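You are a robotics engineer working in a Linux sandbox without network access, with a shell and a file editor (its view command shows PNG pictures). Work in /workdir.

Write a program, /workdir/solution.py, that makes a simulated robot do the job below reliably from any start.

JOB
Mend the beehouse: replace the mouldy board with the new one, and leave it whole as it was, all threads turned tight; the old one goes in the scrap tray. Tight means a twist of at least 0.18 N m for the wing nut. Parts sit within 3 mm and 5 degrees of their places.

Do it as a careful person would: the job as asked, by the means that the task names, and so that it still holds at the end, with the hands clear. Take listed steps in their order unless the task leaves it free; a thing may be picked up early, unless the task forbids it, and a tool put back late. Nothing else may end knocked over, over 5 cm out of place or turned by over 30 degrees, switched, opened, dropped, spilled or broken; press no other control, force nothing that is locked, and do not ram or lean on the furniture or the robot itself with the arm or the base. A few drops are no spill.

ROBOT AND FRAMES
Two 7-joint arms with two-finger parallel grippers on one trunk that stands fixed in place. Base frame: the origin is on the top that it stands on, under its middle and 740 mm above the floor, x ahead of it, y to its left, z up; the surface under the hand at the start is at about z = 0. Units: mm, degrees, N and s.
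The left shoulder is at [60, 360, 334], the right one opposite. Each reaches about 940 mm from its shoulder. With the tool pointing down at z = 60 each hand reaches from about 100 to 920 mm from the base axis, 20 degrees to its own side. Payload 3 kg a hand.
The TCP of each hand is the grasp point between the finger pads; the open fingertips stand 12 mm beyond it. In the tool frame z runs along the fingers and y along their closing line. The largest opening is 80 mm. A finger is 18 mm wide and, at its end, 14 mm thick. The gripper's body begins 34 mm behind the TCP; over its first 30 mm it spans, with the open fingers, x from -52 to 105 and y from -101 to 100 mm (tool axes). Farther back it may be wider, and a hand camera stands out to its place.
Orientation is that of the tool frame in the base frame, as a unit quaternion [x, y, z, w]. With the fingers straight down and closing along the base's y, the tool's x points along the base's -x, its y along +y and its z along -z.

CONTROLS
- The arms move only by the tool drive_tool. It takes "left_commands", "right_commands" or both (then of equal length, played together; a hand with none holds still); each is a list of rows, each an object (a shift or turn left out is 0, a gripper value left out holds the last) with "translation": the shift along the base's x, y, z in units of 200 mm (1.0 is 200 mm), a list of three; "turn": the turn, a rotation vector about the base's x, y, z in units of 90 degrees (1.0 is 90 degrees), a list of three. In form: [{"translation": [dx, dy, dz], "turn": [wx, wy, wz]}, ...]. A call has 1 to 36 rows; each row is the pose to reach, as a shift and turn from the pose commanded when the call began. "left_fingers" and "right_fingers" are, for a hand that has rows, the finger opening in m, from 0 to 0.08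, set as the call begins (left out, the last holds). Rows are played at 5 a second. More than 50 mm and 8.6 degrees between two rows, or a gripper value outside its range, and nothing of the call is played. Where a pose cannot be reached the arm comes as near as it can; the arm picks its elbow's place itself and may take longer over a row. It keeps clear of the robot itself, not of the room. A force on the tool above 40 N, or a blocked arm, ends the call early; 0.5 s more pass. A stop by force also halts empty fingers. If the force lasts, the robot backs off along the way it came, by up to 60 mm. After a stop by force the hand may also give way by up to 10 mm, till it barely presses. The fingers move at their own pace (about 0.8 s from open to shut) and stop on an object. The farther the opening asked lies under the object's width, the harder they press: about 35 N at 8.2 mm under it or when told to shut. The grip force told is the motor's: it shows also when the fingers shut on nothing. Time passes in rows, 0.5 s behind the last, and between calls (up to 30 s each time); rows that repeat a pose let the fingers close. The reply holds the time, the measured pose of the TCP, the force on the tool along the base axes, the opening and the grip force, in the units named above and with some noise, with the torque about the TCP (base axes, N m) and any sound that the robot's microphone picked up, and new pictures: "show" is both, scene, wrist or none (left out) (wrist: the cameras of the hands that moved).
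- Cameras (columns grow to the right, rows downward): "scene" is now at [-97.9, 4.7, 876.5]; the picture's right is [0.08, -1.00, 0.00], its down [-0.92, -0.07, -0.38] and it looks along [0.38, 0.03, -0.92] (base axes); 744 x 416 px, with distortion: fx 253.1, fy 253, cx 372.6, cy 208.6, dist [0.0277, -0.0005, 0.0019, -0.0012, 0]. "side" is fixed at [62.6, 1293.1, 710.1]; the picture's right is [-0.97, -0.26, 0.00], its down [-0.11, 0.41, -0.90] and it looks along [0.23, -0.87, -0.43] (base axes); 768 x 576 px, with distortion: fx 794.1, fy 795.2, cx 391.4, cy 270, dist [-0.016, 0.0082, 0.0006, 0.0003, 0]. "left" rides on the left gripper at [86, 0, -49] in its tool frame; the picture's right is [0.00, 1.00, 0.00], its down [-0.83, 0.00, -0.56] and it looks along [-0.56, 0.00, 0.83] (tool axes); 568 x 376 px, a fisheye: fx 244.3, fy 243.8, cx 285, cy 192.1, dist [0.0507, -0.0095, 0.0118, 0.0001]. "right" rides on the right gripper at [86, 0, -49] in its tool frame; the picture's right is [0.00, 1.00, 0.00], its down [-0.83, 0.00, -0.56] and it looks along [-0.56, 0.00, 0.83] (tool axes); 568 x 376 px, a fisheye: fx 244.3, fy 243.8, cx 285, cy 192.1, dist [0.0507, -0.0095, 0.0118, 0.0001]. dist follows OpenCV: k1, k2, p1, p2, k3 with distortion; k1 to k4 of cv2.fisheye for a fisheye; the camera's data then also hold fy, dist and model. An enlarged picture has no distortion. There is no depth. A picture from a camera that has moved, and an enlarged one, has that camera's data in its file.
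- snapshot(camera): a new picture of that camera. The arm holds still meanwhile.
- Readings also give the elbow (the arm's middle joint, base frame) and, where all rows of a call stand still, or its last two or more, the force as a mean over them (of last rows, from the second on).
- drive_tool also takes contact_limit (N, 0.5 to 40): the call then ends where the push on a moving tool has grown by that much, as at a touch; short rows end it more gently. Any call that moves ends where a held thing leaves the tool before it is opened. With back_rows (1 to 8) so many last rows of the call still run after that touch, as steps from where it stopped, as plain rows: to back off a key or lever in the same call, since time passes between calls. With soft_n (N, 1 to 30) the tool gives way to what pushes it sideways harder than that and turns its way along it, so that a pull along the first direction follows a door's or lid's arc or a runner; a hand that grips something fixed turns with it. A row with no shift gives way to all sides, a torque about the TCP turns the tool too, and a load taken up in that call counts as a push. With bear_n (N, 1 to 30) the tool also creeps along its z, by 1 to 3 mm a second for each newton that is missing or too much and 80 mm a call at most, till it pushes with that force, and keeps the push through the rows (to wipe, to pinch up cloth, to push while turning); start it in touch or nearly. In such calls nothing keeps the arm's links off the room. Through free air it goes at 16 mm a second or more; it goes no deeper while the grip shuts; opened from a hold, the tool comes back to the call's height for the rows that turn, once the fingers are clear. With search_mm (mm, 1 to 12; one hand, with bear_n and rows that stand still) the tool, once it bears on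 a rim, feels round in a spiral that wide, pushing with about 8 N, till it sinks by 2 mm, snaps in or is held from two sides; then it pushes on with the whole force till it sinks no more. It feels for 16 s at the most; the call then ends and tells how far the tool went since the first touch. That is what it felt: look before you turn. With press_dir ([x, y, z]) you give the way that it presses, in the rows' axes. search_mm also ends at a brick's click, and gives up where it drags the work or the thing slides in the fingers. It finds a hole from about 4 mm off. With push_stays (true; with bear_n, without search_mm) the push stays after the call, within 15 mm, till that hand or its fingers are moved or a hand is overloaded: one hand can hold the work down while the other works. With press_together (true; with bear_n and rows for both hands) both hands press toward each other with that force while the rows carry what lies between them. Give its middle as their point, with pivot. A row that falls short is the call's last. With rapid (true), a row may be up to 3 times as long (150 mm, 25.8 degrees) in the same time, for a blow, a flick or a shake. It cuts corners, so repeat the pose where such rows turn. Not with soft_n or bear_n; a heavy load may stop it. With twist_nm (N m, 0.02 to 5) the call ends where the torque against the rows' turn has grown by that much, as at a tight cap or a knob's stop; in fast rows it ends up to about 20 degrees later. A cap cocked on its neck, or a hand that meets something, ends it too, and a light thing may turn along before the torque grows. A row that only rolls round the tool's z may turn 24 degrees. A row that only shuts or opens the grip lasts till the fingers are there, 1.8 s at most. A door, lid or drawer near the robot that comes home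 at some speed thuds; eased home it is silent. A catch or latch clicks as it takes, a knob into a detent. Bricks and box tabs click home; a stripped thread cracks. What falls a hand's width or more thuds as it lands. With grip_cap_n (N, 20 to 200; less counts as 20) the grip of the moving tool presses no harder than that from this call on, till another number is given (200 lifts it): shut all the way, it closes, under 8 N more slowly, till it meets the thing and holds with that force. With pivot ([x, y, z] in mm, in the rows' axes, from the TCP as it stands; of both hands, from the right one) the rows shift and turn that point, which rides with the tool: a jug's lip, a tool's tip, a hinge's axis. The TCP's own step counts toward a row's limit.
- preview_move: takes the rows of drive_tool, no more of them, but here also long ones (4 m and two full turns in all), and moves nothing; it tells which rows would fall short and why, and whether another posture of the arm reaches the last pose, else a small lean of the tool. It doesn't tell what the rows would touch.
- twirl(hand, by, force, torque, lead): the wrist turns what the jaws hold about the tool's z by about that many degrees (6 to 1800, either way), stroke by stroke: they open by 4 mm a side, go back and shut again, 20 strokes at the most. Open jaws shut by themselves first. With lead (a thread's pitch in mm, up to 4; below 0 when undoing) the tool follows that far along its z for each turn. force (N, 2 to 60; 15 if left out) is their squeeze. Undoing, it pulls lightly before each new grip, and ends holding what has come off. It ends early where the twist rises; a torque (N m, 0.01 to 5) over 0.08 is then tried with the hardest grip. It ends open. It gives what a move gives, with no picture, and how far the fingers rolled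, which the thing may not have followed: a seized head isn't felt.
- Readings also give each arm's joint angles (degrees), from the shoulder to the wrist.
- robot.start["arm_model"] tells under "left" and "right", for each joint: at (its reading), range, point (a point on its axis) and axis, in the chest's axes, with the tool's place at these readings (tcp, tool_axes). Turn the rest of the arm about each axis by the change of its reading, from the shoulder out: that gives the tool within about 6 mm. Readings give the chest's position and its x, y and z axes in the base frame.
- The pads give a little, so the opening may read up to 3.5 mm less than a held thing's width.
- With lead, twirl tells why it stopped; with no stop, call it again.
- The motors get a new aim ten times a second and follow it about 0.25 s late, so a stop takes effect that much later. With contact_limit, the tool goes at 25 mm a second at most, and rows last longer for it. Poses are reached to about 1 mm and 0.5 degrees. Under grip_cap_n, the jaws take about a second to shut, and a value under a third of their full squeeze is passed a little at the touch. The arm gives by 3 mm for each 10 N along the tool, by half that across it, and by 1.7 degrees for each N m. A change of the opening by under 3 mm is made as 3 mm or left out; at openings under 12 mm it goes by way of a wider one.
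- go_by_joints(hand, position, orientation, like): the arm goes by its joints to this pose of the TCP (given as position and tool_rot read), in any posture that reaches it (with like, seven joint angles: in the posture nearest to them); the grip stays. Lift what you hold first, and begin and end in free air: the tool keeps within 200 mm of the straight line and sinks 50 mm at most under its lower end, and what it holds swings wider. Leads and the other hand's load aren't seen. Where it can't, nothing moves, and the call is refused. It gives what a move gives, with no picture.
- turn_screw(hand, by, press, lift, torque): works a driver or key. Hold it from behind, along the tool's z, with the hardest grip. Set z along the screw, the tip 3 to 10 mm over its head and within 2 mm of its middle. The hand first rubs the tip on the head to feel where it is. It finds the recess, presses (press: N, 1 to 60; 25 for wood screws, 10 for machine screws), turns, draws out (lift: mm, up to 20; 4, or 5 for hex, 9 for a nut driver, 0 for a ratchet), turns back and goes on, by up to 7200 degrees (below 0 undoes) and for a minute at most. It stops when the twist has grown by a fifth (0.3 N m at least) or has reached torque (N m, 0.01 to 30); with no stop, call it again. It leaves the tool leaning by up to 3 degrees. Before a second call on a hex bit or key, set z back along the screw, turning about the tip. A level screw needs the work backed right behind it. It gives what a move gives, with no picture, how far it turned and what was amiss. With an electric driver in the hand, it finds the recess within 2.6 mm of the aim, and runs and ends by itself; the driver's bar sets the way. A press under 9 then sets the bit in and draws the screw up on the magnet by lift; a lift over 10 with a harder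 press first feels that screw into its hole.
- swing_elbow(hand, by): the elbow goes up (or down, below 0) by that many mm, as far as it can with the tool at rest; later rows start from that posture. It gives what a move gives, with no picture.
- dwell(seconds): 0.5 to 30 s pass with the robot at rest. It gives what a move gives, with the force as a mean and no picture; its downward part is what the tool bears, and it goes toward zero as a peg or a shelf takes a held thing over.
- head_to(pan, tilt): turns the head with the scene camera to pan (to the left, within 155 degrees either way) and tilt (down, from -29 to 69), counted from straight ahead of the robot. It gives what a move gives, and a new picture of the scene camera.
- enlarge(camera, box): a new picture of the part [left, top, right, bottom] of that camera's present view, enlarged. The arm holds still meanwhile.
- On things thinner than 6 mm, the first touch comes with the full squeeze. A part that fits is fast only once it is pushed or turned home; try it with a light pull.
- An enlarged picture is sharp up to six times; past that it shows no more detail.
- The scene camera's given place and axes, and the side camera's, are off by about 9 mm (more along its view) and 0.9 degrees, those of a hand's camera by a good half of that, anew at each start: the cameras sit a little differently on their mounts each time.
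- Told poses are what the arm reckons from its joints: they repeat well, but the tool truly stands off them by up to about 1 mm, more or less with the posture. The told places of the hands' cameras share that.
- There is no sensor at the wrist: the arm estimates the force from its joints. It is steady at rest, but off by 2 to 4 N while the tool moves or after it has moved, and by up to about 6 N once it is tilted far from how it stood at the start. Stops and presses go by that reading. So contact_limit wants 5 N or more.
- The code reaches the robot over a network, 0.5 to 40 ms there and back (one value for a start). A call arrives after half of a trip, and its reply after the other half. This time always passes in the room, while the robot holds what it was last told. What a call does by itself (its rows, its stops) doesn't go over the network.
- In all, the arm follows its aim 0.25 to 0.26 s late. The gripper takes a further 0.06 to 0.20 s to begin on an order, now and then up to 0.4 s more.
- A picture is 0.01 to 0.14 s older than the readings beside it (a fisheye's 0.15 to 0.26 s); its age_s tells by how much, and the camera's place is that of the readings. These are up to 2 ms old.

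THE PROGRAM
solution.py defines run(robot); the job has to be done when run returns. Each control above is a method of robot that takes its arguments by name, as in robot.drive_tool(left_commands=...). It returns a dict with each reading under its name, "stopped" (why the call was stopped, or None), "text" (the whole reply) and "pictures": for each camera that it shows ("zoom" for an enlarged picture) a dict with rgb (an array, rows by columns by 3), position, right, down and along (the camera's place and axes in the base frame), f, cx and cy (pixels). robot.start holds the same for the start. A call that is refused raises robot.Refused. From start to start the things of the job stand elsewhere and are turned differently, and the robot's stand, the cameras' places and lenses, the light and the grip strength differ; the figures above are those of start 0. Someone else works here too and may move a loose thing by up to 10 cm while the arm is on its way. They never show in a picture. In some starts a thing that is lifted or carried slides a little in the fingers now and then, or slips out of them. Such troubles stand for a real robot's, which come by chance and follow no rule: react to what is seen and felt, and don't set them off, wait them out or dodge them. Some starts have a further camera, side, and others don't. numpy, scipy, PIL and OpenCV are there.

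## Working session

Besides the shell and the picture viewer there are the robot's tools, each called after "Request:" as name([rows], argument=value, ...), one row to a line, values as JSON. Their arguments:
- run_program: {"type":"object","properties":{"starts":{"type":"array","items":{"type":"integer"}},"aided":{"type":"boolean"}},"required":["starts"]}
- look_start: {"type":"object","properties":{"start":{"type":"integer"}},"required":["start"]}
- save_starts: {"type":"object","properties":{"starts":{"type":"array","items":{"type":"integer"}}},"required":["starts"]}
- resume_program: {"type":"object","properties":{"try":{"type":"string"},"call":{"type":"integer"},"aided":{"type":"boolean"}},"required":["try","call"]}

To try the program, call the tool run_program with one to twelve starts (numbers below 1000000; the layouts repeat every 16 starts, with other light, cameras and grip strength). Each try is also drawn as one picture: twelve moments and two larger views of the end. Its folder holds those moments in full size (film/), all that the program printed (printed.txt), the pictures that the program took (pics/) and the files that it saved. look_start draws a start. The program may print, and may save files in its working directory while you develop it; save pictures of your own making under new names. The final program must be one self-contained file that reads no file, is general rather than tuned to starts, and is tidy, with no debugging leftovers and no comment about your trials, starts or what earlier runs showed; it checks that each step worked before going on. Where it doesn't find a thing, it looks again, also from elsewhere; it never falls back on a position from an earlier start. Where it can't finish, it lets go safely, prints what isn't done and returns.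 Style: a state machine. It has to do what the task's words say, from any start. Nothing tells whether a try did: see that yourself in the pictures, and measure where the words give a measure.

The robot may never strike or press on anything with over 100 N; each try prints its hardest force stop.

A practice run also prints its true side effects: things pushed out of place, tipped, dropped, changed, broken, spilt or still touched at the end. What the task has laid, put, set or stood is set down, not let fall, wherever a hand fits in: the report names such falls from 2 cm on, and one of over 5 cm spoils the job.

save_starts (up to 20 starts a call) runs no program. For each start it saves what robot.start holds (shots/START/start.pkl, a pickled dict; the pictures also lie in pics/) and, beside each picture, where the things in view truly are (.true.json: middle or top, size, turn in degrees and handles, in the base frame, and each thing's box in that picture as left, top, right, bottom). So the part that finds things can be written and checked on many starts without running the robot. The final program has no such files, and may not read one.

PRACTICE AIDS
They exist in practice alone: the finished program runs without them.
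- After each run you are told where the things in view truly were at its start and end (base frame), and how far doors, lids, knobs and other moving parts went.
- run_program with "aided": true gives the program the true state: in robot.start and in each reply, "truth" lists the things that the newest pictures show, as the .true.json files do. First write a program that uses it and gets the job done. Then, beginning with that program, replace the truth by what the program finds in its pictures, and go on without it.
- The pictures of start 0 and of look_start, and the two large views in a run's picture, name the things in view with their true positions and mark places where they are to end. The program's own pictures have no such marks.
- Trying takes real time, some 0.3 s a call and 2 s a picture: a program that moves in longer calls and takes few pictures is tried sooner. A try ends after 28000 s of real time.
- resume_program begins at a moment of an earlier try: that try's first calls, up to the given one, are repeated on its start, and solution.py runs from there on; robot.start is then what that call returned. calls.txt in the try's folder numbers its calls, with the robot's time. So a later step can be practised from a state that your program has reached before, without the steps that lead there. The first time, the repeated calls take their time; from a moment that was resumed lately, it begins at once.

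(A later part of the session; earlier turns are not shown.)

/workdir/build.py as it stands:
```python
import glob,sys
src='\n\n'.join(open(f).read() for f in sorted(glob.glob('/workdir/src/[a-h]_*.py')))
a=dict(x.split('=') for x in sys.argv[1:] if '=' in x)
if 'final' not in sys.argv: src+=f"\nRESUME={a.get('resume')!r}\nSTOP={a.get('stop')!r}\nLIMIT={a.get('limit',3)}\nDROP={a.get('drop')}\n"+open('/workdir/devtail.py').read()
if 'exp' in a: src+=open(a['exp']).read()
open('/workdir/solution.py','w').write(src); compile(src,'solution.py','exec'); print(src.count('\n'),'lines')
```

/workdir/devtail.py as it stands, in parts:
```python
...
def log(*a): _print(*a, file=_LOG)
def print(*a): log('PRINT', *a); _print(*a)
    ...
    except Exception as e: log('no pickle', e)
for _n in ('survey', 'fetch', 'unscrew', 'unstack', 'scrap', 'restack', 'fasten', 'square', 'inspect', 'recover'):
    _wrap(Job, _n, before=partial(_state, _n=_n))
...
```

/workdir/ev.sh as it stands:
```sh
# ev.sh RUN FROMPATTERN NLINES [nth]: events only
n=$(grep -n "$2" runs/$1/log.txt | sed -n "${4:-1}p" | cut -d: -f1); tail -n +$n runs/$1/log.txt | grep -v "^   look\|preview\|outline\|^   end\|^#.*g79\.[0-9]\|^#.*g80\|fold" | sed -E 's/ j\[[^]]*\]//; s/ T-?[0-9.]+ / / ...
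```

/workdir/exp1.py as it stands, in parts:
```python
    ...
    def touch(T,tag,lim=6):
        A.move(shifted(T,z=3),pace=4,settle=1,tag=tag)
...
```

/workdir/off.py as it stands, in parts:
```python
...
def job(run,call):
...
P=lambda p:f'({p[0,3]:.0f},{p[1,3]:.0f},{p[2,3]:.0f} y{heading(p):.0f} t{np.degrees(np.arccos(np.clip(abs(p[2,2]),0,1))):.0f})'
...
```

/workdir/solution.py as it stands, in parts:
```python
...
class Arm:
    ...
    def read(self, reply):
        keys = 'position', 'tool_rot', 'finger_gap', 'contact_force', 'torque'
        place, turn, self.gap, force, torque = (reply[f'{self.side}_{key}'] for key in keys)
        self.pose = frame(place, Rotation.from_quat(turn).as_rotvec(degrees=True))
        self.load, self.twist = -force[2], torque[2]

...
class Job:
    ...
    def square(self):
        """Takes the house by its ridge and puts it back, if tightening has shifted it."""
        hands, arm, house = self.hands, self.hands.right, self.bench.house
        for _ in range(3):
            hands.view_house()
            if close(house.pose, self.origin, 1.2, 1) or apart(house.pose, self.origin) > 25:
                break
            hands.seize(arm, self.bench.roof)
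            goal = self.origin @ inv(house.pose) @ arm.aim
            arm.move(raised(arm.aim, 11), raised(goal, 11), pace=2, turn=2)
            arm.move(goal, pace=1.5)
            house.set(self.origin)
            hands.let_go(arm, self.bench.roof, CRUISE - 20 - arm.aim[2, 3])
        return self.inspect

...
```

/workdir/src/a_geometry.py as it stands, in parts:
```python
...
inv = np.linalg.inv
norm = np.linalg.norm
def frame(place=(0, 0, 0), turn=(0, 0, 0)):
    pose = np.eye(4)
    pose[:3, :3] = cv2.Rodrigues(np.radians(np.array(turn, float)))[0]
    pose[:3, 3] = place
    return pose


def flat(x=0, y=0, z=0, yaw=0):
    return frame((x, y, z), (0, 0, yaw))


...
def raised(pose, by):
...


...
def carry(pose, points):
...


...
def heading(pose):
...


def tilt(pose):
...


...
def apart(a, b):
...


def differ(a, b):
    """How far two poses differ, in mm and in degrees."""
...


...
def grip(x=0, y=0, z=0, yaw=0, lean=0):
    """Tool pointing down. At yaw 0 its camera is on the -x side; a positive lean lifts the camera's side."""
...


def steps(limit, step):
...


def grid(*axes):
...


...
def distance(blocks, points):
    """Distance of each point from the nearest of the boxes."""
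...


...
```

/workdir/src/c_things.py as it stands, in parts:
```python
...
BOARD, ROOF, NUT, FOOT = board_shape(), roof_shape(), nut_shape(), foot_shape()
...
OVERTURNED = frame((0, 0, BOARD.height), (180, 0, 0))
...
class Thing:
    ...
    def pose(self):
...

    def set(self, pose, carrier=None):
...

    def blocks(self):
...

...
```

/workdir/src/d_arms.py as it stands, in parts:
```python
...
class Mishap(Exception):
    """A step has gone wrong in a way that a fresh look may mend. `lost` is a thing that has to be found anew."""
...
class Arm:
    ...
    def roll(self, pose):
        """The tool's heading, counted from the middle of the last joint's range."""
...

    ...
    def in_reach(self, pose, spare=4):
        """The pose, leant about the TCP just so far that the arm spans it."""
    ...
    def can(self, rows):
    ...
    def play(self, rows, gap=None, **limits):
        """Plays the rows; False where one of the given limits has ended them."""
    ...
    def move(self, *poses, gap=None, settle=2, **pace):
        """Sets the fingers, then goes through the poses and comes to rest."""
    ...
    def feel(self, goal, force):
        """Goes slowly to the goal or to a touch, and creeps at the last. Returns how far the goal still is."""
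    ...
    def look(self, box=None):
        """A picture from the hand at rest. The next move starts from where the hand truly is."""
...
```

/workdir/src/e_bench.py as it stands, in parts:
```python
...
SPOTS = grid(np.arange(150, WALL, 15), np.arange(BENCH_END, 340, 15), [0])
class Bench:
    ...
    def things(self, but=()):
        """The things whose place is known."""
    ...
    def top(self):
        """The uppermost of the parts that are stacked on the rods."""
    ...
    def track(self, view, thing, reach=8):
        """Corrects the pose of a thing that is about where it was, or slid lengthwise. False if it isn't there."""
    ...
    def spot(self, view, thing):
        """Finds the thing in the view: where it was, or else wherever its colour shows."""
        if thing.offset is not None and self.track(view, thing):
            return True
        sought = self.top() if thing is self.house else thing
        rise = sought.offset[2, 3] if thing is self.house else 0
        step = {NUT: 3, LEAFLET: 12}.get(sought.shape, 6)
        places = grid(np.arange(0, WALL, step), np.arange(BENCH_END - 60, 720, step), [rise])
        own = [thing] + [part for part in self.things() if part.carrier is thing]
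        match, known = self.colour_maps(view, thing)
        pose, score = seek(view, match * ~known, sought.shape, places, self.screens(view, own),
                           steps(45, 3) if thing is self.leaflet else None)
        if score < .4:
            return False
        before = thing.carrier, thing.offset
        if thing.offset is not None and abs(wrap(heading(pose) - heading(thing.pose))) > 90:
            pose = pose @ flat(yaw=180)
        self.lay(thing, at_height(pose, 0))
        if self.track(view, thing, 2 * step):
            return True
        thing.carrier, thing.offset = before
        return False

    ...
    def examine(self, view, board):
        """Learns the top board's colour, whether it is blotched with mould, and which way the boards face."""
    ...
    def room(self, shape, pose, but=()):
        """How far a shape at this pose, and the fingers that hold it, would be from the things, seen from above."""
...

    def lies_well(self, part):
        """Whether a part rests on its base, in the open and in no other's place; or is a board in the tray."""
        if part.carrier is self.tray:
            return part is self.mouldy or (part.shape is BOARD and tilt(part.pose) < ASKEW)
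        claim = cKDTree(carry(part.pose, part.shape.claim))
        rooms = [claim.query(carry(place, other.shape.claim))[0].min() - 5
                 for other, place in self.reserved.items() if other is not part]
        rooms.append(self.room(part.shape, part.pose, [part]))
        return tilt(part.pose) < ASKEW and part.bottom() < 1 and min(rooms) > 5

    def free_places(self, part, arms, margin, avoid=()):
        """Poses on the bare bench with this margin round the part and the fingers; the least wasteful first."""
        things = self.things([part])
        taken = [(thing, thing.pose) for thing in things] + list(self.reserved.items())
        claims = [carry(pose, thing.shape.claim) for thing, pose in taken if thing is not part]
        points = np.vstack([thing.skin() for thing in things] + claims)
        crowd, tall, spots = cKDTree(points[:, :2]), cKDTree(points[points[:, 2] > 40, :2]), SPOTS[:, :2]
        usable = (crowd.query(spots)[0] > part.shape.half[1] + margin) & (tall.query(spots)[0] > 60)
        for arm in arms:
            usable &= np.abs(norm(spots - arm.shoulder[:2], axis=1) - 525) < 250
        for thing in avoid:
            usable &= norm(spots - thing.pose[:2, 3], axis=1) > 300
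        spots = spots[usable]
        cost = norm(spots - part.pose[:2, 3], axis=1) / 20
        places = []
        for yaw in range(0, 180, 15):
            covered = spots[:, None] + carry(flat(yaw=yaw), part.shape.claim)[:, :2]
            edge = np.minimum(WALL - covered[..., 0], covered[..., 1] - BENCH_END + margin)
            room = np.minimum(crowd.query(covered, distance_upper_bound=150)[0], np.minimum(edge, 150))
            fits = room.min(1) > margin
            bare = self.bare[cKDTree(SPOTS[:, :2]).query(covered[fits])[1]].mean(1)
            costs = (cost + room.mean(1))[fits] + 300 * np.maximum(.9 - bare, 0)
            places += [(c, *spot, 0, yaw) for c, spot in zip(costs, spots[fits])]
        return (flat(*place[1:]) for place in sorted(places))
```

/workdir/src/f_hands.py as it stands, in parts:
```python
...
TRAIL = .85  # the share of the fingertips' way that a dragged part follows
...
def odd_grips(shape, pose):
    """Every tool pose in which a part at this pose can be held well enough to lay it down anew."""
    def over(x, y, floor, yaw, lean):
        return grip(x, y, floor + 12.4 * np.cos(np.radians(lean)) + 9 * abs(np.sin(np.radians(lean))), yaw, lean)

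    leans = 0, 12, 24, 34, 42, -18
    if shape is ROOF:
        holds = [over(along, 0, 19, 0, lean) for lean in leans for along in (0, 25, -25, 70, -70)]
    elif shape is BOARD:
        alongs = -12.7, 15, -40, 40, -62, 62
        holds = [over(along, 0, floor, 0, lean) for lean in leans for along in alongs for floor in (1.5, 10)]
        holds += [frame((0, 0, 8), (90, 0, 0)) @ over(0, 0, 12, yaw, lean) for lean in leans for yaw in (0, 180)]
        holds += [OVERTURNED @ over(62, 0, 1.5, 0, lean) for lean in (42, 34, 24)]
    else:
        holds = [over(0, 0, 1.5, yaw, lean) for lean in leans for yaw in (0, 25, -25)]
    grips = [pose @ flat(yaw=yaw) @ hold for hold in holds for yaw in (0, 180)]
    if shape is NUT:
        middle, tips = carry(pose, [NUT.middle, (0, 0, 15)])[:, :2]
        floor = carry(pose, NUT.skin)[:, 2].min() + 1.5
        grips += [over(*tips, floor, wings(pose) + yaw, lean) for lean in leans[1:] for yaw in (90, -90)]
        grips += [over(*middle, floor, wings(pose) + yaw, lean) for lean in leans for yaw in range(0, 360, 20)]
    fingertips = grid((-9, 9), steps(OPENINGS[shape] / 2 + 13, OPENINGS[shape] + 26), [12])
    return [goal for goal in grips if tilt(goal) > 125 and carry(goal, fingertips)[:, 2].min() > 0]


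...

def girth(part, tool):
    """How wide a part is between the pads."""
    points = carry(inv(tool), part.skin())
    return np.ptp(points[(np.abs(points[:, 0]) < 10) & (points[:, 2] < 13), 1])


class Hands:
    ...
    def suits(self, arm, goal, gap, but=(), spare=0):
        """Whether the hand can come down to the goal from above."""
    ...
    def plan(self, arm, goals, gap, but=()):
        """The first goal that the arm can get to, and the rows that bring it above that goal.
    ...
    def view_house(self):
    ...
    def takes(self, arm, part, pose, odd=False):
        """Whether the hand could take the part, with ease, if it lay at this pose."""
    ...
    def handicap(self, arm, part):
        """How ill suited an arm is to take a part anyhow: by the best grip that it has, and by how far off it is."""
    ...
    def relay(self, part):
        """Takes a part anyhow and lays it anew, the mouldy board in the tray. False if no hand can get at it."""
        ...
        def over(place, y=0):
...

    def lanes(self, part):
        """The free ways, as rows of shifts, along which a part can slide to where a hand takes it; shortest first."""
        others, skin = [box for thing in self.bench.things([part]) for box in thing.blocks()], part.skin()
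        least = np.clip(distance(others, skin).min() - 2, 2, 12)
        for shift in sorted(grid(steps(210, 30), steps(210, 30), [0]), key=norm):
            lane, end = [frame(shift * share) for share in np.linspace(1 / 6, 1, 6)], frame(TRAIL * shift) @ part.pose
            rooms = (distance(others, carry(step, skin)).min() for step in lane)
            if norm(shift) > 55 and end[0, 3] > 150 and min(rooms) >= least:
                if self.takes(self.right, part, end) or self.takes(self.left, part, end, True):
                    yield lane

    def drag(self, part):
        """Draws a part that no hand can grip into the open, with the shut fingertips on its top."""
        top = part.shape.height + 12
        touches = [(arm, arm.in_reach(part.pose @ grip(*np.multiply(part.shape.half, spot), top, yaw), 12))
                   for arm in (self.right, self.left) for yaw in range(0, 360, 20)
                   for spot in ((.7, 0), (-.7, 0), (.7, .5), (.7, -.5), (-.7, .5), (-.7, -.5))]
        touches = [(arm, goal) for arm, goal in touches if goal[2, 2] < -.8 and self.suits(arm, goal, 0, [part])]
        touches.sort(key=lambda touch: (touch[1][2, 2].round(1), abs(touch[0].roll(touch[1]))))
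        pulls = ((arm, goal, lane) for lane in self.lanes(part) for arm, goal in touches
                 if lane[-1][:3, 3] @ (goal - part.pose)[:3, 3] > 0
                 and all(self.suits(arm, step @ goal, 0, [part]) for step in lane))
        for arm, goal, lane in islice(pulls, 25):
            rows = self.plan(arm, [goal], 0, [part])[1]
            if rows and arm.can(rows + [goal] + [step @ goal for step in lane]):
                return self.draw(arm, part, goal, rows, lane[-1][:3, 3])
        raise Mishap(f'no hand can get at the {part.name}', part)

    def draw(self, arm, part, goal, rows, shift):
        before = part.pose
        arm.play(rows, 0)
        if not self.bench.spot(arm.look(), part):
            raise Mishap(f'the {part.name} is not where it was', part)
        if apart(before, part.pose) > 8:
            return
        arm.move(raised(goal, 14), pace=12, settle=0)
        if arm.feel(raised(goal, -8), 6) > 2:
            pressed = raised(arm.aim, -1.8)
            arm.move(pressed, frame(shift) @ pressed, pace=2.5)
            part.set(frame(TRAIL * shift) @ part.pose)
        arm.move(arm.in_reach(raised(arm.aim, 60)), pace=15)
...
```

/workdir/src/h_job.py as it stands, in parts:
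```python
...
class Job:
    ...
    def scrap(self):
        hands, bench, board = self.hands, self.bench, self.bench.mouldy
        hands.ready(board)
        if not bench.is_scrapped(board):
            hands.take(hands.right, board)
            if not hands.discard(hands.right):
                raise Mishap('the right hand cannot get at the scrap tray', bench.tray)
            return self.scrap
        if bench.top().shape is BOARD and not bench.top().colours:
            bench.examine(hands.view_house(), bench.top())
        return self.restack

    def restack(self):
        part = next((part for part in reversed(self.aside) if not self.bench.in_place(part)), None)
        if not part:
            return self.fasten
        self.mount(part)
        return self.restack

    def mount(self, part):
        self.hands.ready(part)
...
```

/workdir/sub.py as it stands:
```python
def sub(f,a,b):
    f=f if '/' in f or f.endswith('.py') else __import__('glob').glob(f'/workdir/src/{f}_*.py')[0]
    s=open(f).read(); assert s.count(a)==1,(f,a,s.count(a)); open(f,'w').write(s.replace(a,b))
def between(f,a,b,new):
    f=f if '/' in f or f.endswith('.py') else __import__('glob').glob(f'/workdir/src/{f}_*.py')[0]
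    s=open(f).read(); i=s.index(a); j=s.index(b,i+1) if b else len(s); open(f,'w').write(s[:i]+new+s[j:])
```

```bash
cd /workdir && cat > e.py <<'EOF'
from sub import *
sub('f','leans = 0, 12, 24, 34, 42, -18','leans = 0, 12, 24, 34, 42, -9, -18')
sub('f','holds += [OVERTURNED @ over(62, 0, 1.5, 0, lean) for lean in (42, 34, 24)]','holds += [OVERTURNED @ over(62, 0, floor, 0, lean) for lean in (42, 34, 24) for floor in (1.5, 6)]')
sub('f','''def girth(part, tool):''','''def face_up(part):
    """The part's pose; for a board that lies on its face, as if it were the right way up."""
    return part.pose @ OVERTURNED if part.shape is BOARD and tilt(part.pose) > 90 else part.pose


def girth(part, tool):''')
between('f','    def lanes(self, part):',None,'''    def lanes(self, part):
        """The free ways, as rows of shifts, along which a part can slide to where a hand takes it; shortest first."""
        others, skin = [box for thing in self.bench.things([part]) for box in thing.blocks()], part.skin()
        least, upper = np.clip(distance(others, skin).min() - 2, 0, 12), face_up(part)
        level = flat(*upper[:2, 3], 0, heading(upper)) @ inv(upper) @ part.pose
        for shift in sorted(grid(steps(210, 30), steps(210, 30), [0]), key=norm):
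            lane, end = [frame(shift * share) for share in np.linspace(1 / 6, 1, 6)], frame(TRAIL * shift) @ level
            rooms = (distance(others, carry(step, skin)).min() for step in lane[0 if least > 2 else 2:])
            if norm(shift) > 55 and end[0, 3] > 150 and min(rooms) >= max(least, 2):
                if any(self.takes(arm, part, end, arm is self.left or tilt(end) > 90) for arm in (self.right, self.left)):
                    yield lane

    def drag(self, part):
        """Draws a part that no hand can grip into the open, with the shut fingertips on its top."""
        upper, spots = face_up(part), [(0, .5), (0, -.5), *grid((.7, -.7), (0, .5, -.5))]
        tops = carry(upper, [(*spot, 1) for spot in spots] * np.array([*part.shape.half, part.shape.height]))
        tops[:, 2] += 12 + 12 * np.sin(np.radians(tilt(upper)))
        touches = [(arm, arm.in_reach(grip(*top, heading(upper) + yaw), 12))
                   for arm in (self.right, self.left) for yaw in range(0, 360, 20) for top in tops]
        touches = [(arm, goal) for arm, goal in touches if goal[2, 2] < -.8 and self.suits(arm, goal, 0, [part])]
        touches.sort(key=lambda touch: (touch[1][2, 2].round(1), abs(touch[0].roll(touch[1]))))

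        def leads(goal, shift):
            ahead, aside = flat(yaw=-np.degrees(np.arctan2(*shift[1::-1])))[:2, :3] @ (goal - upper)[:3, 3]
            return ahead > 0 and abs(aside) < 30

        pulls = ((arm, goal, lane) for lane in islice(self.lanes(part), 15) for arm, goal in touches
                 if leads(goal, lane[-1][:3, 3]) and all(self.suits(arm, step @ goal, 0, [part]) for step in lane))
        for arm, goal, lane in islice(pulls, 25):
            rows = self.plan(arm, [goal], 0, [part])[1]
            if rows and arm.can(rows + [goal] + [step @ goal for step in lane]):
                return self.draw(arm, part, goal, rows, lane[-1][:3, 3])
        raise Mishap(f'no hand can get at the {part.name}', part)

    def draw(self, arm, part, goal, rows, shift):
        """Does one such pull. A part that is propped up is pressed deeper, since it sinks on the way."""
        before, slope = part.pose, tilt(face_up(part))
        arm.play(rows, 0)
        if not self.bench.spot(arm.look(), part):
            raise Mishap(f'the {part.name} is not where it was', part)
        if apart(before, part.pose) > 8:
            return
        arm.move(raised(goal, 14), pace=12, settle=0)
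        if arm.feel(raised(goal, -10), 6) > 2:
            pressed = raised(arm.aim, -1.8 - min(slope / 12, 2))
            arm.move(pressed, frame(shift) @ pressed, pace=2.5)
            part.set(frame(TRAIL * shift) @ part.pose)
        arm.move(arm.in_reach(raised(arm.aim, 60)), pace=15)
        (self.find if tilt(part.pose) < 1 else self.locate)(part)
''')
sub('e','''        if self.track(view, thing, 2 * step):
            return True
''','''        twins = [other for other in self.nuts if other is not thing and thing.shape is NUT]
        if self.track(view, thing, 2 * step) and all(differ(thing.pose, twin.pose)[0] > 12 for twin in twins):
            return True
''')
sub('h','''            bench.examine(hands.view_house(), bench.top())
        return self.restack
''','''            bench.examine(hands.view_house(), bench.top())
        return self.tidy

    def tidy(self):
        """While the house is low, lays anew what has come to lie too near to it or to something else."""
        bench = self.bench
        for part in self.aside + bench.nuts:
            if part is not bench.new and part.carrier is None and not bench.lies_well(part):
                self.hands.relay(part)
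        return self.restack
''')
sub('devtail.py',"'scrap', 'restack'","'scrap', 'tidy', 'restack'")
EOF
python e.py; python build.py final; awk 'length>120 {print FILENAME": "FNR}' src/*.py; cat > t65.py <<'EOF'
from t64 import *
def dr(run,call,name):
    J,b,h=job(run,call); part=next(t for t in b.things() if t.name==name)
    h.use=lambda arm:None
    h.draw=lambda arm,part,goal,rows,shift:print('   DRAW',arm.side,P(goal),shift,'part',P(part.pose))
    t=time.time()
    print(run,name,[(a.side,h.handicap(a,part)) for a in (h.left,h.right)],'lies well',[(p.name,b.lies_well(p)) for p in J.aside+b.nuts if p.carrier is None])
    try: h.drag(part)
    except Mishap as m: print('  ',m)
    print('   %.0f s'%(time.time()-t))
import glob
dr('038_start85',246,'near wing nut'); dr('038_start85',287,'near wing nut'); dr('038_start84',307,'board 5'); dr('038_start81',240,'new board')
c=[int(l.split()[-1]) for l in open('runs/037_start73/log.txt') if l.startswith('== restack')][0]
dr('037_start73',c,'new board')
for s in range(68,80):
    c=[int(l.split()[-1]) for l in open(f'runs/037_start{s}/log.txt') if l.startswith('== restack')][0]
    J,b,h=job(f'037_start{s}',c); print(s,[b.lies_well(p) for p in J.aside[:-1]+b.nuts if p.carrier is None])
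EOF
python t65.py
```

```text
1926 lines
src/f_hands.py: 548
038_start85 near wing nut [('left', np.float64(inf)), ('right', np.float64(121.94616476590703))] lies well [('roof', np.True_), ('new board', np.True_), ('near wing nut', np.True_), ('far wing nut', np.True_)]
   DRAW right (320,77,32 y102 t0) [ 60. -30.   0.] part (310,86,0 y122 t0)
   13 s
038_start85 near wing nut [('left', np.float64(inf)), ('right', np.float64(inf))] lies well [('near wing nut', np.False_), ('far wing nut', np.True_)]
   no hand can get at the near wing nut
   45 s
038_start84 board 5 [('left', np.float64(inf)), ('right', np.float64(inf))] lies well [('roof', np.True_), ('board 6', np.True_), ('board 5', np.False_), ('near wing nut', np.True_), ('far wing nut', np.True_)]
   DRAW right (288,35,40 y100 t0) [-90. -30.   0.] part (288,56,16 y-0 t33)
   18 s
038_start81 new board [('left', np.float64(inf)), ('right', np.float64(inf))] lies well [('roof', np.True_), ('board 6', np.True_), ('board 5', np.True_), ('new board', np.False_), ('near wing nut', np.False_), ('far wing nut', np.True_)]
   DRAW right (377,242,34 y89 t0) [-60. 120.   0.] part (391,241,23 y89 t13)
   3 s
037_start73 new board [('left', np.float64(inf)), ('right', np.float64(inf))] lies well [('roof', np.True_), ('board 6', np.True_), ('board 5', np.True_), ('new board', np.True_), ('near wing nut', np.True_), ('far wing nut', np.True_)]
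   DRAW right (157,209,28 y122 t0) [60. 30.  0.] part (105,193,0 y2 t0)
   5 s
68 [np.True_, np.True_, np.True_, np.True_, np.True_]
69 [np.True_, np.True_, np.True_, np.True_, np.True_]
70 [np.True_, np.True_, np.True_, np.True_, np.True_]
71 [np.True_, np.True_, np.True_, np.True_, np.True_]
72 [np.True_, np.True_, np.True_, np.True_, np.True_]
73 [np.True_, np.True_, np.True_, np.True_, np.True_]
74 [np.True_, np.True_, np.True_, np.True_, np.True_]
75 [np.True_, np.True_, np.True_, np.True_, np.True_]
76 [np.True_, np.True_, np.True_, np.True_, np.True_]
77 [np.True_, np.True_, np.True_, np.True_, np.True_]
78 [np.True_, np.True_, np.True_, np.True_, np.True_]
79 [np.True_, np.True_, np.True_, np.True_, np.True_]
```

```bash
cd /workdir && cat > e.py <<'EOF'
from sub import *
sub('e','''    def lies_well(self, part):''','''    def elbow_room(self, part, spots):
        """How far these spots for a part are from tall things, seen from above. The house counts with its roof on."""
        roof = carry(self.house.pose @ self.roof.home, ROOF.skin)
        points = np.vstack([thing.skin() for thing in self.things([part])] + [roof])
        return cKDTree(points[points[:, 2] > 40, :2]).query(spots)[0]

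    def lies_well(self, part):''')
sub('e','''        rooms.append(self.room(part.shape, part.pose, [part]))
''','''        rooms += [self.room(part.shape, part.pose, [part]), self.elbow_room(part, part.pose[:2, 3]) - 48]
''')
sub('e','''        crowd, tall, spots = cKDTree(points[:, :2]), cKDTree(points[points[:, 2] > 40, :2]), SPOTS[:, :2]
        usable = (crowd.query(spots)[0] > part.shape.half[1] + margin) & (tall.query(spots)[0] > 60)
''','''        crowd, spots = cKDTree(points[:, :2]), SPOTS[:, :2]
        usable = (crowd.query(spots)[0] > part.shape.half[1] + margin) & (self.elbow_room(part, spots) > 60)
''')
sub('f','''                if any(self.takes(arm, part, end, arm is self.left or tilt(end) > 90) for arm in (self.right, self.left)):
''','''                if self.takes(self.right, part, end, tilt(end) > 90) or self.takes(self.left, part, end, True):
''')
EOF
python e.py; python build.py final; awk 'length>120 {print FILENAME": "FNR}' src/*.py; python t65.py 2>&1 | sed 's/np.float64//g; s/np.True_/T/g; s/np.False_/F/g' | cut -c1-200
python build.py limit=12 stop=fasten resume=/workdir/runs/038_start84/job_307.pkl,/workdir/runs/038_start81/job_240.pkl,/workdir/runs/038_start85/job_246.pkl; tail -3 runs/038_start84/calls.txt
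```

```text
1932 lines
038_start85 near wing nut [('left', (inf)), ('right', (121.94616476590703))] lies well [('roof', T), ('new board', T), ('near wing nut', False), ('far wing nut', T)]
   DRAW right (320,77,32 y102 t0) [ 60. -30.   0.] part (310,86,0 y122 t0)
   18 s
038_start85 near wing nut [('left', (inf)), ('right', (inf))] lies well [('near wing nut', False), ('far wing nut', True)]
   no hand can get at the near wing nut
   58 s
038_start84 board 5 [('left', (inf)), ('right', (inf))] lies well [('roof', T), ('board 6', T), ('board 5', F), ('near wing nut', True), ('far wing nut', T)]
   DRAW right (288,35,40 y100 t0) [-90. -30.   0.] part (288,56,16 y-0 t33)
   18 s
038_start81 new board [('left', (inf)), ('right', (inf))] lies well [('roof', T), ('board 6', T), ('board 5', T), ('new board', F), ('near wing nut', F), ('far wing nut', T)]
   DRAW right (377,242,34 y89 t0) [-60. 120.   0.] part (391,241,23 y89 t13)
   4 s
037_start73 new board [('left', (inf)), ('right', (inf))] lies well [('roof', T), ('board 6', T), ('board 5', T), ('new board', T), ('near wing nut', T), ('far wing nut', T)]
   DRAW right (157,209,28 y122 t0) [60. 30.  0.] part (105,193,0 y2 t0)
   7 s
68 [T, T, T, True, T]
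69 [T, T, T, True, T]
70 [T, T, T, T, True]
71 [T, T, T, T, T]
72 [T, T, T, T, T]
73 [T, T, T, T, T]
74 [T, T, T, True, T]
75 [T, T, T, T, True]
76 [T, T, T, T, T]
77 [T, T, T, True, T]
78 [T, T, T, T, T]
79 [T, T, T, True, T]
2075 lines
525 892.9 s preview_move
526 899.6 s drive_tool
527 900.5 s swing_elbow
```

Request:
resume_program(try="038_start84", call=307, aided=true)

```text
start 84: the program ran to its end; ended at 779 s after 119 calls; force stops 1, the hardest at 40 N; side effects: none; picture: runs/039_start84/film.png
truly, at the start (base frame, mm): blue nest board middle [285.0, 120.0, 30.0], turned -90.0 degrees; white nest board middle [285.0, 120.0, 46.0], turned -90.0 degrees; red nest board middle [285.0, 120.0, 62.0], turned -90.0 degrees; new board middle [218.0, 496.0, 8.0], turned -48.0 degrees; green nest board middle [285.0, 120.0, 94.0], turned -90.0 degrees; orange nest board middle [285.0, 120.0, 110.0], turned -90.0 degrees; nest roof middle [285.0, 120.0, 133.0], turned -90.0 degrees; wing nut middle [240.0, 120.0, 158.0], turned -90.0 degrees; wing nut middle [330.0, 120.0, 158.0], turned -90.0 degrees; mouldy board middle [285.0, 120.0, 78.0], turned -90.0 degrees; scrap tray top [211.0, -167.0, 4.0], turned -107.0 degrees; leaflet middle [572.0, 89.0, 133.0], turned -79.0 degrees; slate foot middle [285.0, 120.0, 81.0], turned -90.0 degrees
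truly, at the end (base frame, mm): blue nest board middle [285.0, 119.0, 30.0], turned -90.0 degrees; white nest board middle [285.0, 119.0, 46.0], turned -90.0 degrees; red nest board middle [285.0, 119.0, 62.0], turned -90.0 degrees; new board middle [285.0, 119.0, 78.0], turned -90.0 degrees; green nest board middle [285.0, 119.0, 94.0], turned -90.0 degrees; orange nest board middle [285.0, 119.0, 110.0], turned -89.0 degrees; nest roof middle [285.0, 119.0, 133.0], turned -89.0 degrees; wing nut middle [390.0, 297.0, 10.0], turned 169.0 degrees; wing nut middle [442.0, 12.0, 10.0], turned 64.0 degrees; mouldy board middle [213.0, -163.0, 12.0], turned 73.0 degrees; scrap tray top [213.0, -161.0, 4.0], turned -107.0 degrees; slate foot middle [285.0, 118.0, 81.0], turned -90.0 degrees; leaflet middle [572.0, 89.0, 133.0], turned -79.0 degrees; scrap tray middle [213.0, -161.0, 14.0], turned -107.0 degrees
```

Request:
resume_program(try="038_start81", call=240, aided=true)

```text
start 81: the program ran to its end; ended at 829 s after 264 calls; force stops 0; side effects: none; picture: runs/040_start81/film.png
truly, at the start (base frame, mm): blue nest board middle [235.0, 170.0, 30.0], turned -90.0 degrees; white nest board middle [235.0, 170.0, 46.0], turned -90.0 degrees; red nest board middle [235.0, 170.0, 62.0], turned -90.0 degrees; new board middle [359.0, 345.0, 8.0], turned 76.0 degrees; green nest board middle [235.0, 170.0, 94.0], turned -90.0 degrees; orange nest board middle [235.0, 170.0, 110.0], turned -90.0 degrees; nest roof middle [235.0, 170.0, 133.0], turned -90.0 degrees; wing nut middle [190.0, 170.0, 158.0], turned -90.0 degrees; wing nut middle [280.0, 170.0, 158.0], turned -90.0 degrees; mouldy board middle [235.0, 170.0, 78.0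], turned -90.0 degrees; scrap tray top [295.0, -125.0, 4.0], turned -122.0 degrees; leaflet middle [583.0, 154.0, 133.0], turned -90.0 degrees; scrap tray middle [295.0, -125.0, 14.0], turned -122.0 degrees
truly, at the end (base frame, mm): blue nest board middle [235.0, 170.0, 30.0], turned -90.0 degrees; white nest board middle [235.0, 170.0, 46.0], turned -90.0 degrees; red nest board middle [235.0, 170.0, 62.0], turned -90.0 degrees; new board middle [235.0, 169.0, 78.0], turned -90.0 degrees; green nest board middle [236.0, 170.0, 94.0], turned -90.0 degrees; orange nest board middle [236.0, 170.0, 110.0], turned -90.0 degrees; nest roof middle [236.0, 170.0, 133.0], turned -90.0 degrees; wing nut middle [422.0, 234.0, 7.0], turned -124.0 degrees; wing nut middle [570.0, -202.0, 10.0], turned -15.0 degrees; mouldy board middle [292.0, -123.0, 12.0], turned 58.0 degrees; scrap tray top [295.0, -125.0, 4.0], turned -122.0 degrees; slate foot middle [235.0, 169.0, 81.0], turned -90.0 degrees; scrap tray middle [295.0, -125.0, 14.0], turned -122.0 degrees; leaflet middle [583.0, 154.0, 133.0], turned -90.0 degrees
```

```bash
cd /workdir; grep -c "40 N" runs/039_start84/log.txt; for r in 039_start84 040_start81; do grep "^==\|PIN\|PRINT\|^> relay\|^> drag\|^> seize" runs/$r/log.txt | cut -c1-110 | head -32; done; W=120 ./ev.sh 039_start84 "> drag" 9; W=120 ./ev.sh 040_start81 "> drag" 9
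```

```text
0
== recover at call 307
   PIN board 5 True [288.1 56.5 16.8 -0.6] tilt33 err[1.2 -0.9 -0.5 -0.6] tilt37
> relay board 5
== restack at call 323
> relay board 5
> drag board 5
   PIN board 5 True [243.9 41.8 12.5 -0.4] tilt23 err[1.0 -0.3 -0.2 -0.4] tilt25
> relay board 5
> seize left board 5 
> seize right board 5 
== restack at call 388
> seize right board 6 
== restack at call 407
> seize right roof 
== restack at call 426
== recover at call 240
   PIN new board True [391.0 241.3 23.9 89.6] tilt166 err[-0.1 1.1 0.2 -179.4] tilt164
> relay new board
== restack at call 257
> relay new board
> drag new board
   PIN new board True [386.4 256.0 20.6 87.5] tilt172 err[-0.6 -0.1 1.6 179.5] tilt173
> relay new board
> seize left new board 
   PIN new board True [369.8 323.7 75.1 178.1] tilt90 err[-0.2 -0.0 0.1 177.1] tilt90
> relay new board
> seize left new board 
   PIN new board True [372.7 345.2 0.0 -12.6] tilt0 err[-0.3 0.2 -0.0 0.4] tilt0
> seize right new board 
== restack at call 447
> seize right board 5 
== restack at call 466
> seize right board 6 
== restack at call 485
> seize right roof 
== restack at call 504
> drag board 5
#326 588.1 r n21 [288.1 35.7 85.9] 99 F[-0 -0 1] g0.0 
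 track board 5 True [289.4 55.6 16.8 -0.1] err[2.5 -1.8 -0.5 -0.1] tilt37
#328 589.6 r n3 [288.4 35.0 54.5] 99 F[-0 -2 0] g0.0 
#329 591.2 r n10 [288.1 35.5 41.6] 99 F[-0 -1 1] g0.0 row 5 (right touch
#330 599.0 r n36 [210.7 10.7 37.7] 99 F[1 -0 -2] g0.0 
#331 601.1 r n8 [198.2 5.1 37.4] 99 F[-0 1 -1] g0.0 
#332 602.8 r n6 [198.4 5.0 97.1] 99 F[-1 0 -1] g0.0 
> locate board 5
> drag new board
#260 473.9 r n23 [377.3 241.2 79.6] 90 F[0 2 -1] g0.0 
 track new board True [392.1 240.2 23.9 88.9] err[1.1 0.1 0.2 179.9] tilt164
#262 475.3 r n3 [376.9 241.1 49.0] 89 F[0 2 -0] g0.0 
#263 477.2 r n10 [377.2 242.1 35.3] 89 F[-0 1 2] g0.0 row 7 (right touch
#264 485.0 r n36 [343.9 314.5 31.7] 89 F[1 1 0] g0.0 
#265 490.4 r n24 [316.8 361.4 31.5] 89 F[2 0 -0] g0.0 
#266 492.1 r n6 [317.2 361.4 91.9] 89 F[-0 1 -1] g0.0 
> locate new board
```

```bash
cd /workdir && python build.py final && awk 'length>120' solution.py; python - <<'EOF'
import ast,re
src=open('/workdir/solution.py').read(); t=ast.parse(src)
names=set()
for n in ast.walk(t):
    if isinstance(n,(ast.FunctionDef,ast.ClassDef)): names.add(n.name)
for n in t.body:
    if isinstance(n,ast.Assign):
        for x in ast.walk(n.targets[0]):
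            if isinstance(x,ast.Name): names.add(x.id)
    if isinstance(n,(ast.Import,ast.ImportFrom)):
        for a in n.names: names.add((a.asname or a.name).split('.')[0])
print('used once:',[n for n in names if len(re.findall(r'\b'+n+r'\b',src))<2])
import builtins,symtable
def walk(s):
    for sym in s.get_symbols():
        if sym.is_global() and sym.is_referenced() and sym.get_name() not in names and not hasattr(builtins,sym.get_name()): print('undefined',sym.get_name(),s.get_name())
    for c in s.get_children(): walk(c)
walk(symtable.symtable(src,'s','exec'))
EOF
grep -n "truth\|open(\|pickle\|TODO\|debug" solution.py; grep -n "#" solution.py | cut -c1-140
```

```text
1932 lines
used once: []
undefined self top
19:# ---------------------------------------------------------------- geometry
20:# Poses are 4 x 4 matrices; lengths are in mm and angles in degrees.
162:# ---------------------------------------------------------------- pictures
185:        self.logs = np.log(soft + .05) - .8 * np.log(1 - .6 * soft ** 3)  # undoes the camera's tone curve
297:# Edges of one finger (tool axes, y from the pad's face) and of the hand's body, as the hand camera sees them.
322:# ---------------------------------------------------------------- things
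323:# A part's frame lies in the middle of its underside, with x along its length.
411:# Tints. The third number tells whether a thing is dark or bright, where that matters.
620:# ---------------------------------------------------------------- arms
634:    NEAR, FAR = 212, 706  # the distances from shoulder to wrist that the elbow can make
769:# ---------------------------------------------------------------- the bench
772:WALL, BENCH_END = 715, -395  # the working room ends here, ahead and to the right
773:ASKEW = 8  # a part that leans more than this does not lie on its base
774:RIBBED = 4  # the grooved face of a board shows more ribbing than this, its underside less
775:BLOTCHED = .009  # along a mouldy board, the product of the changes in hue and in brightness exceeds this
994:        if np.median(view.sample(view.picture['rgb'], along([0])).max(1)) > 245:  # glare: the grooves tell more
1058:# ---------------------------------------------------------------- handling
1061:TRAIL = .85  # the share of the fingertips' way that a dragged part follows
1063:# For each shape: the tool's usual pose on it, the opening with which to come and go,
1064:# and how far beside the rods it is held for the camera to see past it.
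1065:# A board is held off its middle, so that the rods pass on either side of the hand's body.
1069:# Postures of the left arm at rest: ready for work, and with its wide shoulder joint turned out of the right hand's way.
1647:# ---------------------------------------------------------------- wing nuts
1745:# ---------------------------------------------------------------- the job
1756:        self.failures = Mishap, robot.Refused, ValueError, cv2.error  # the last two: a picture shows too little
```

```bash
cd /workdir && for s in 56 57 65 80 82 83 86; do echo "$s origin $(grep "track beehouse" runs/038_start$s/log.txt | sed -n 2p | cut -c24-100)"; W=110 ./ev.sh 038_start$s "== square" 100 | grep -A1 "view_house\|seize" | grep track | cut -c21-100; done; W=110 ./ev.sh 038_start65 "== square" 50
```

```text
56 origin 0.78 [234.5 169.7 0.0 0.1] err[-0.5 -0.3 -70.0 0.1] tilt0
 0.88 [235.8 166.7 0.0 -4.4] err[-1.2 -0.3 -70.0 0.6] tilt0
 0.92 [233.3 169.3 0.0 0.1] err[-1.7 -0.7 -70.0 1.1] tilt0
 0.92 [233.4 169.2 0.0 0.1] err[-1.6 -0.8 -70.0 0.1] tilt0
57 origin 0.89 [234.7 69.4 0.0 0.4] err[-0.3 -0.6 -70.0 0.4] tilt0
 0.98 [235.6 68.4 0.0 -4.8] err[-0.4 -0.6 -70.0 0.2] tilt0
 0.94 [233.2 68.6 0.0 0.4] err[0.2 -0.4 -70.0 0.4] tilt0
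 0.92 [233.3 68.8 0.0 0.5] err[-0.7 -0.2 -70.0 0.5] tilt0
65 origin 0.93 [233.6 169.6 0.0 0.2] err[-1.4 -0.4 -70.0 0.2] tilt0
 0.93 [236.9 165.8 0.0 -3.3] err[-0.1 -1.2 -70.0 0.7] tilt0
 0.88 [231.7 169.6 0.0 0.5] err[-0.3 -0.4 -70.0 0.5] tilt0
 0.92 [232.5 170.2 0.0 0.6] err[-0.5 -0.8 -70.0 0.6] tilt0
80 origin 0.81 [284.8 169.6 0.0 0.1] err[-0.2 -0.4 -70.0 0.1] tilt0
 0.91 [284.9 167.1 0.0 -10.5] err[-1.1 0.1 -70.0 0.5] tilt0
 0.94 [284.2 168.6 0.0 0.2] err[-1.8 -0.4 -70.0 0.2] tilt0
82 origin 0.91 [284.0 119.3 0.0 -0.1] err[-1.0 -0.7 -70.0 -0.1] tilt0
 0.92 [285.5 121.3 0.0 -5.0] err[-1.5 -0.7 -70.0 -0.0] tilt0
 0.86 [282.6 118.8 0.0 -0.3] err[-1.4 -1.2 -70.0 0.7] tilt0
 0.81 [282.7 118.0 0.0 -0.4] err[-1.3 -1.0 -70.0 0.6] tilt0
83 origin 0.91 [284.4 119.0 0.0 0.0] err[-0.6 -1.0 -70.0 0.0] tilt0
 0.90 [285.9 118.9 0.0 -4.1] err[-0.1 -0.1 -70.0 -0.1] tilt0
 0.89 [283.9 118.4 0.0 -0.2] err[-0.1 -0.6 -70.0 -0.2] tilt0
86 origin 1.01 [285.1 119.8 0.0 -0.1] err[0.1 -0.2 -70.0 -0.1] tilt0
 1.01 [283.6 118.9 0.0 -10.0] err[-0.4 0.9 -70.0 -1.0] tilt0
 0.97 [284.6 119.4 0.0 -0.2] err[-0.4 0.4 -70.0 -0.2] tilt0
== square at call 709
> view_house
 track beehouse True 0.93 [236.9 165.8 0.0 -3.3] err[-0.1 -1.2 -70.0 0.7] tilt0
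> seize right roof
#714 1067.7 r n6 [237.0 165.9 194.8] -3 F[-1 -0 2] g60.0 
 track beehouse True 1.02 [238.1 165.6 0.0 -3.3] err[1.1 -1.4 -70.0 0.7] tilt0
#716 1069.5 r n2 [237.6 165.7 172.3] -3 F[-0 -0 -0] g60.0 
#717 1071.8 r n9 [237.9 165.6 150.2] -3 F[-0 1 1] g60.0 
#718 1073.1 r n2 [237.8 166.0 150.2] -3 F[-0 3 1] g23.4 
#719 1075.8 r n11 [232.9 169.2 160.8] 0 F[-1 -1 -16] g23.4 
#720 1078.4 r n10 [232.9 169.6 150.2] 0 F[-0 -1 -15] g23.4 
#721 1080.7 r n7 [233.7 169.8 210.0] 0 F[-0 -0 1] g60.4 
> view_house
 track beehouse True 0.88 [231.7 169.6 0.0 0.5] err[-0.3 -0.4 -70.0 0.5] tilt0
> seize right roof
#727 1085.3 r n6 [231.4 169.1 195.2] 0 F[0 -0 -0] g60.0 
 track beehouse True 1.02 [233.0 169.5 0.0 0.5] err[1.0 -0.5 -70.0 0.5] tilt0
#729 1087.0 r n2 [232.9 169.0 171.6] 0 F[0 -1 1] g60.0 
#730 1089.3 r n9 [233.6 169.8 149.2] 0 F[-1 -1 -1] g60.0 
#731 1090.6 r n2 [233.5 169.7 149.2] 0 F[-2 -2 -1] g23.4 
#732 1092.9 r n9 [233.8 169.8 160.4] 0 F[0 1 -17] g23.4 
#733 1095.5 r n10 [234.4 169.8 149.5] 0 F[-1 0 -18] g23.4 
#734 1097.8 r n7 [233.9 169.4 209.8] 0 F[-0 0 0] g60.4 
> view_house
 track beehouse True 0.92 [232.5 170.2 0.0 0.6] err[-0.5 -0.8 -70.0 0.6] tilt0
> seize right roof
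#740 1102.3 r n6 [233.1 170.3 195.5] 1 F[-2 0 0] g60.0 
 track beehouse True 0.99 [234.2 170.4 0.0 0.5] err[1.2 -0.6 -70.0 0.5] tilt0
#742 1104.0 r n2 [234.0 170.5 171.8] 0 F[-0 -1 -0] g60.0 
#743 1106.3 r n9 [234.1 170.7 149.4] 0 F[-1 1 -0] g60.0 
#744 1107.8 r n2 [234.1 170.4 149.3] 0 F[-1 0 0] g23.4 
#745 1110.2 r n9 [233.4 169.5 160.3] 0 F[-0 0 -17] g23.4 
#746 1112.7 r n10 [233.2 169.0 150.3] 0 F[-1 -1 -17] g23.4 
#747 1115.0 r n7 [233.0 169.7 209.9] 0 F[1 -1 -0] g60.4 
== inspect at call 748
> find board 4
 track board 4 True 0.77 [296.1 -127.2 4.0 147.4] err[0.1 -0.2 0.0 0.4] tilt0
PRINT Done.
```

```bash
cd /workdir && cat > e.py <<'EOF'
from sub import *
sub('h','''            arm.move(goal, pace=1.5)
''','''            arm.feel(raised(goal, -3), 8)
''')
EOF
python e.py && python build.py final && awk 'length>120' solution.py; cp solution.py final_041.py; tail -75 solution.py
```

```text
1932 lines
        if not self.hands.thread():
            raise Mishap(f'the {part.name} does not go on the rods as it is held')

    def fasten(self):
        hands = self.hands
        nut = next((nut for nut in self.bench.nuts if nut not in self.tight), None)
        if not nut:
            return self.square
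        if nut.carrier is not self.bench.house:
            self.mount(nut)
        winder = Winder(hands, nut)
        if winder.height > NUT_START - PITCH and not winder.start():
            hands.lift(hands.right, nut)
            raise Mishap(f'the thread of the {nut.name} does not take')
        twist = winder.tighten()
        hands.let_go(hands.right, nut, HOVER)
        print(f'The {nut.name} bears {twist:.2f} N m.')
        if twist < TIGHT:
            raise Mishap(f'the house turns before the {nut.name} is tight')
        self.tight.append(nut)
        return self.fasten

    def square(self):
        """Takes the house by its ridge and puts it back, if tightening has shifted it."""
        hands, arm, house = self.hands, self.hands.right, self.bench.house
        for _ in range(3):
            hands.view_house()
            if close(house.pose, self.origin, 1.2, 1) or apart(house.pose, self.origin) > 25:
                break
            hands.seize(arm, self.bench.roof)
            goal = self.origin @ inv(house.pose) @ arm.aim
            arm.move(raised(arm.aim, 11), raised(goal, 11), pace=2, turn=2)
            arm.feel(raised(goal, -3), 8)
            house.set(self.origin)
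            hands.let_go(arm, self.bench.roof, CRUISE - 20 - arm.aim[2, 3])
        return self.inspect

    def inspect(self):
        hands, bench = self.hands, self.bench
        if bench.mouldy:
            hands.find(bench.mouldy)
            if not bench.is_scrapped(bench.mouldy):
                return self.scrap
        hands.use(hands.right)
        hands.travel(hands.right, hands.right.rest)
        print('Done.')

    def recover(self):
        """Frees the hands, finds again what was lost, and goes back to the state that was interrupted."""
        hands, bench = self.hands, self.bench
        if hands.working:
            self.note_lost(hands.clear(hands.working))
        while self.lost:
            thing = self.lost[0]
            if thing.shape in HOLDS and thing.offset is not None:
                hands.trace(thing)
            else:
                hands.find(thing)
            self.lost.pop(0)
        return self.interrupted

    def give_up(self):
        bench = self.bench
        self.hands.withdraw()
        undone = [f'the {part.name} is not in its place' for part in self.aside if not bench.in_place(part)]
        undone += [f'the {nut.name} is not known to be tight' for nut in bench.nuts if nut not in self.tight]
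        if not bench.mouldy:
            undone.append('the mouldy board is not replaced')
        elif not bench.is_scrapped(bench.mouldy):
            undone.append('the mouldy board is not in the tray')
        print('Not done:', '; '.join(undone) or 'the last check')


def run(robot):
    Job(robot).run()
```

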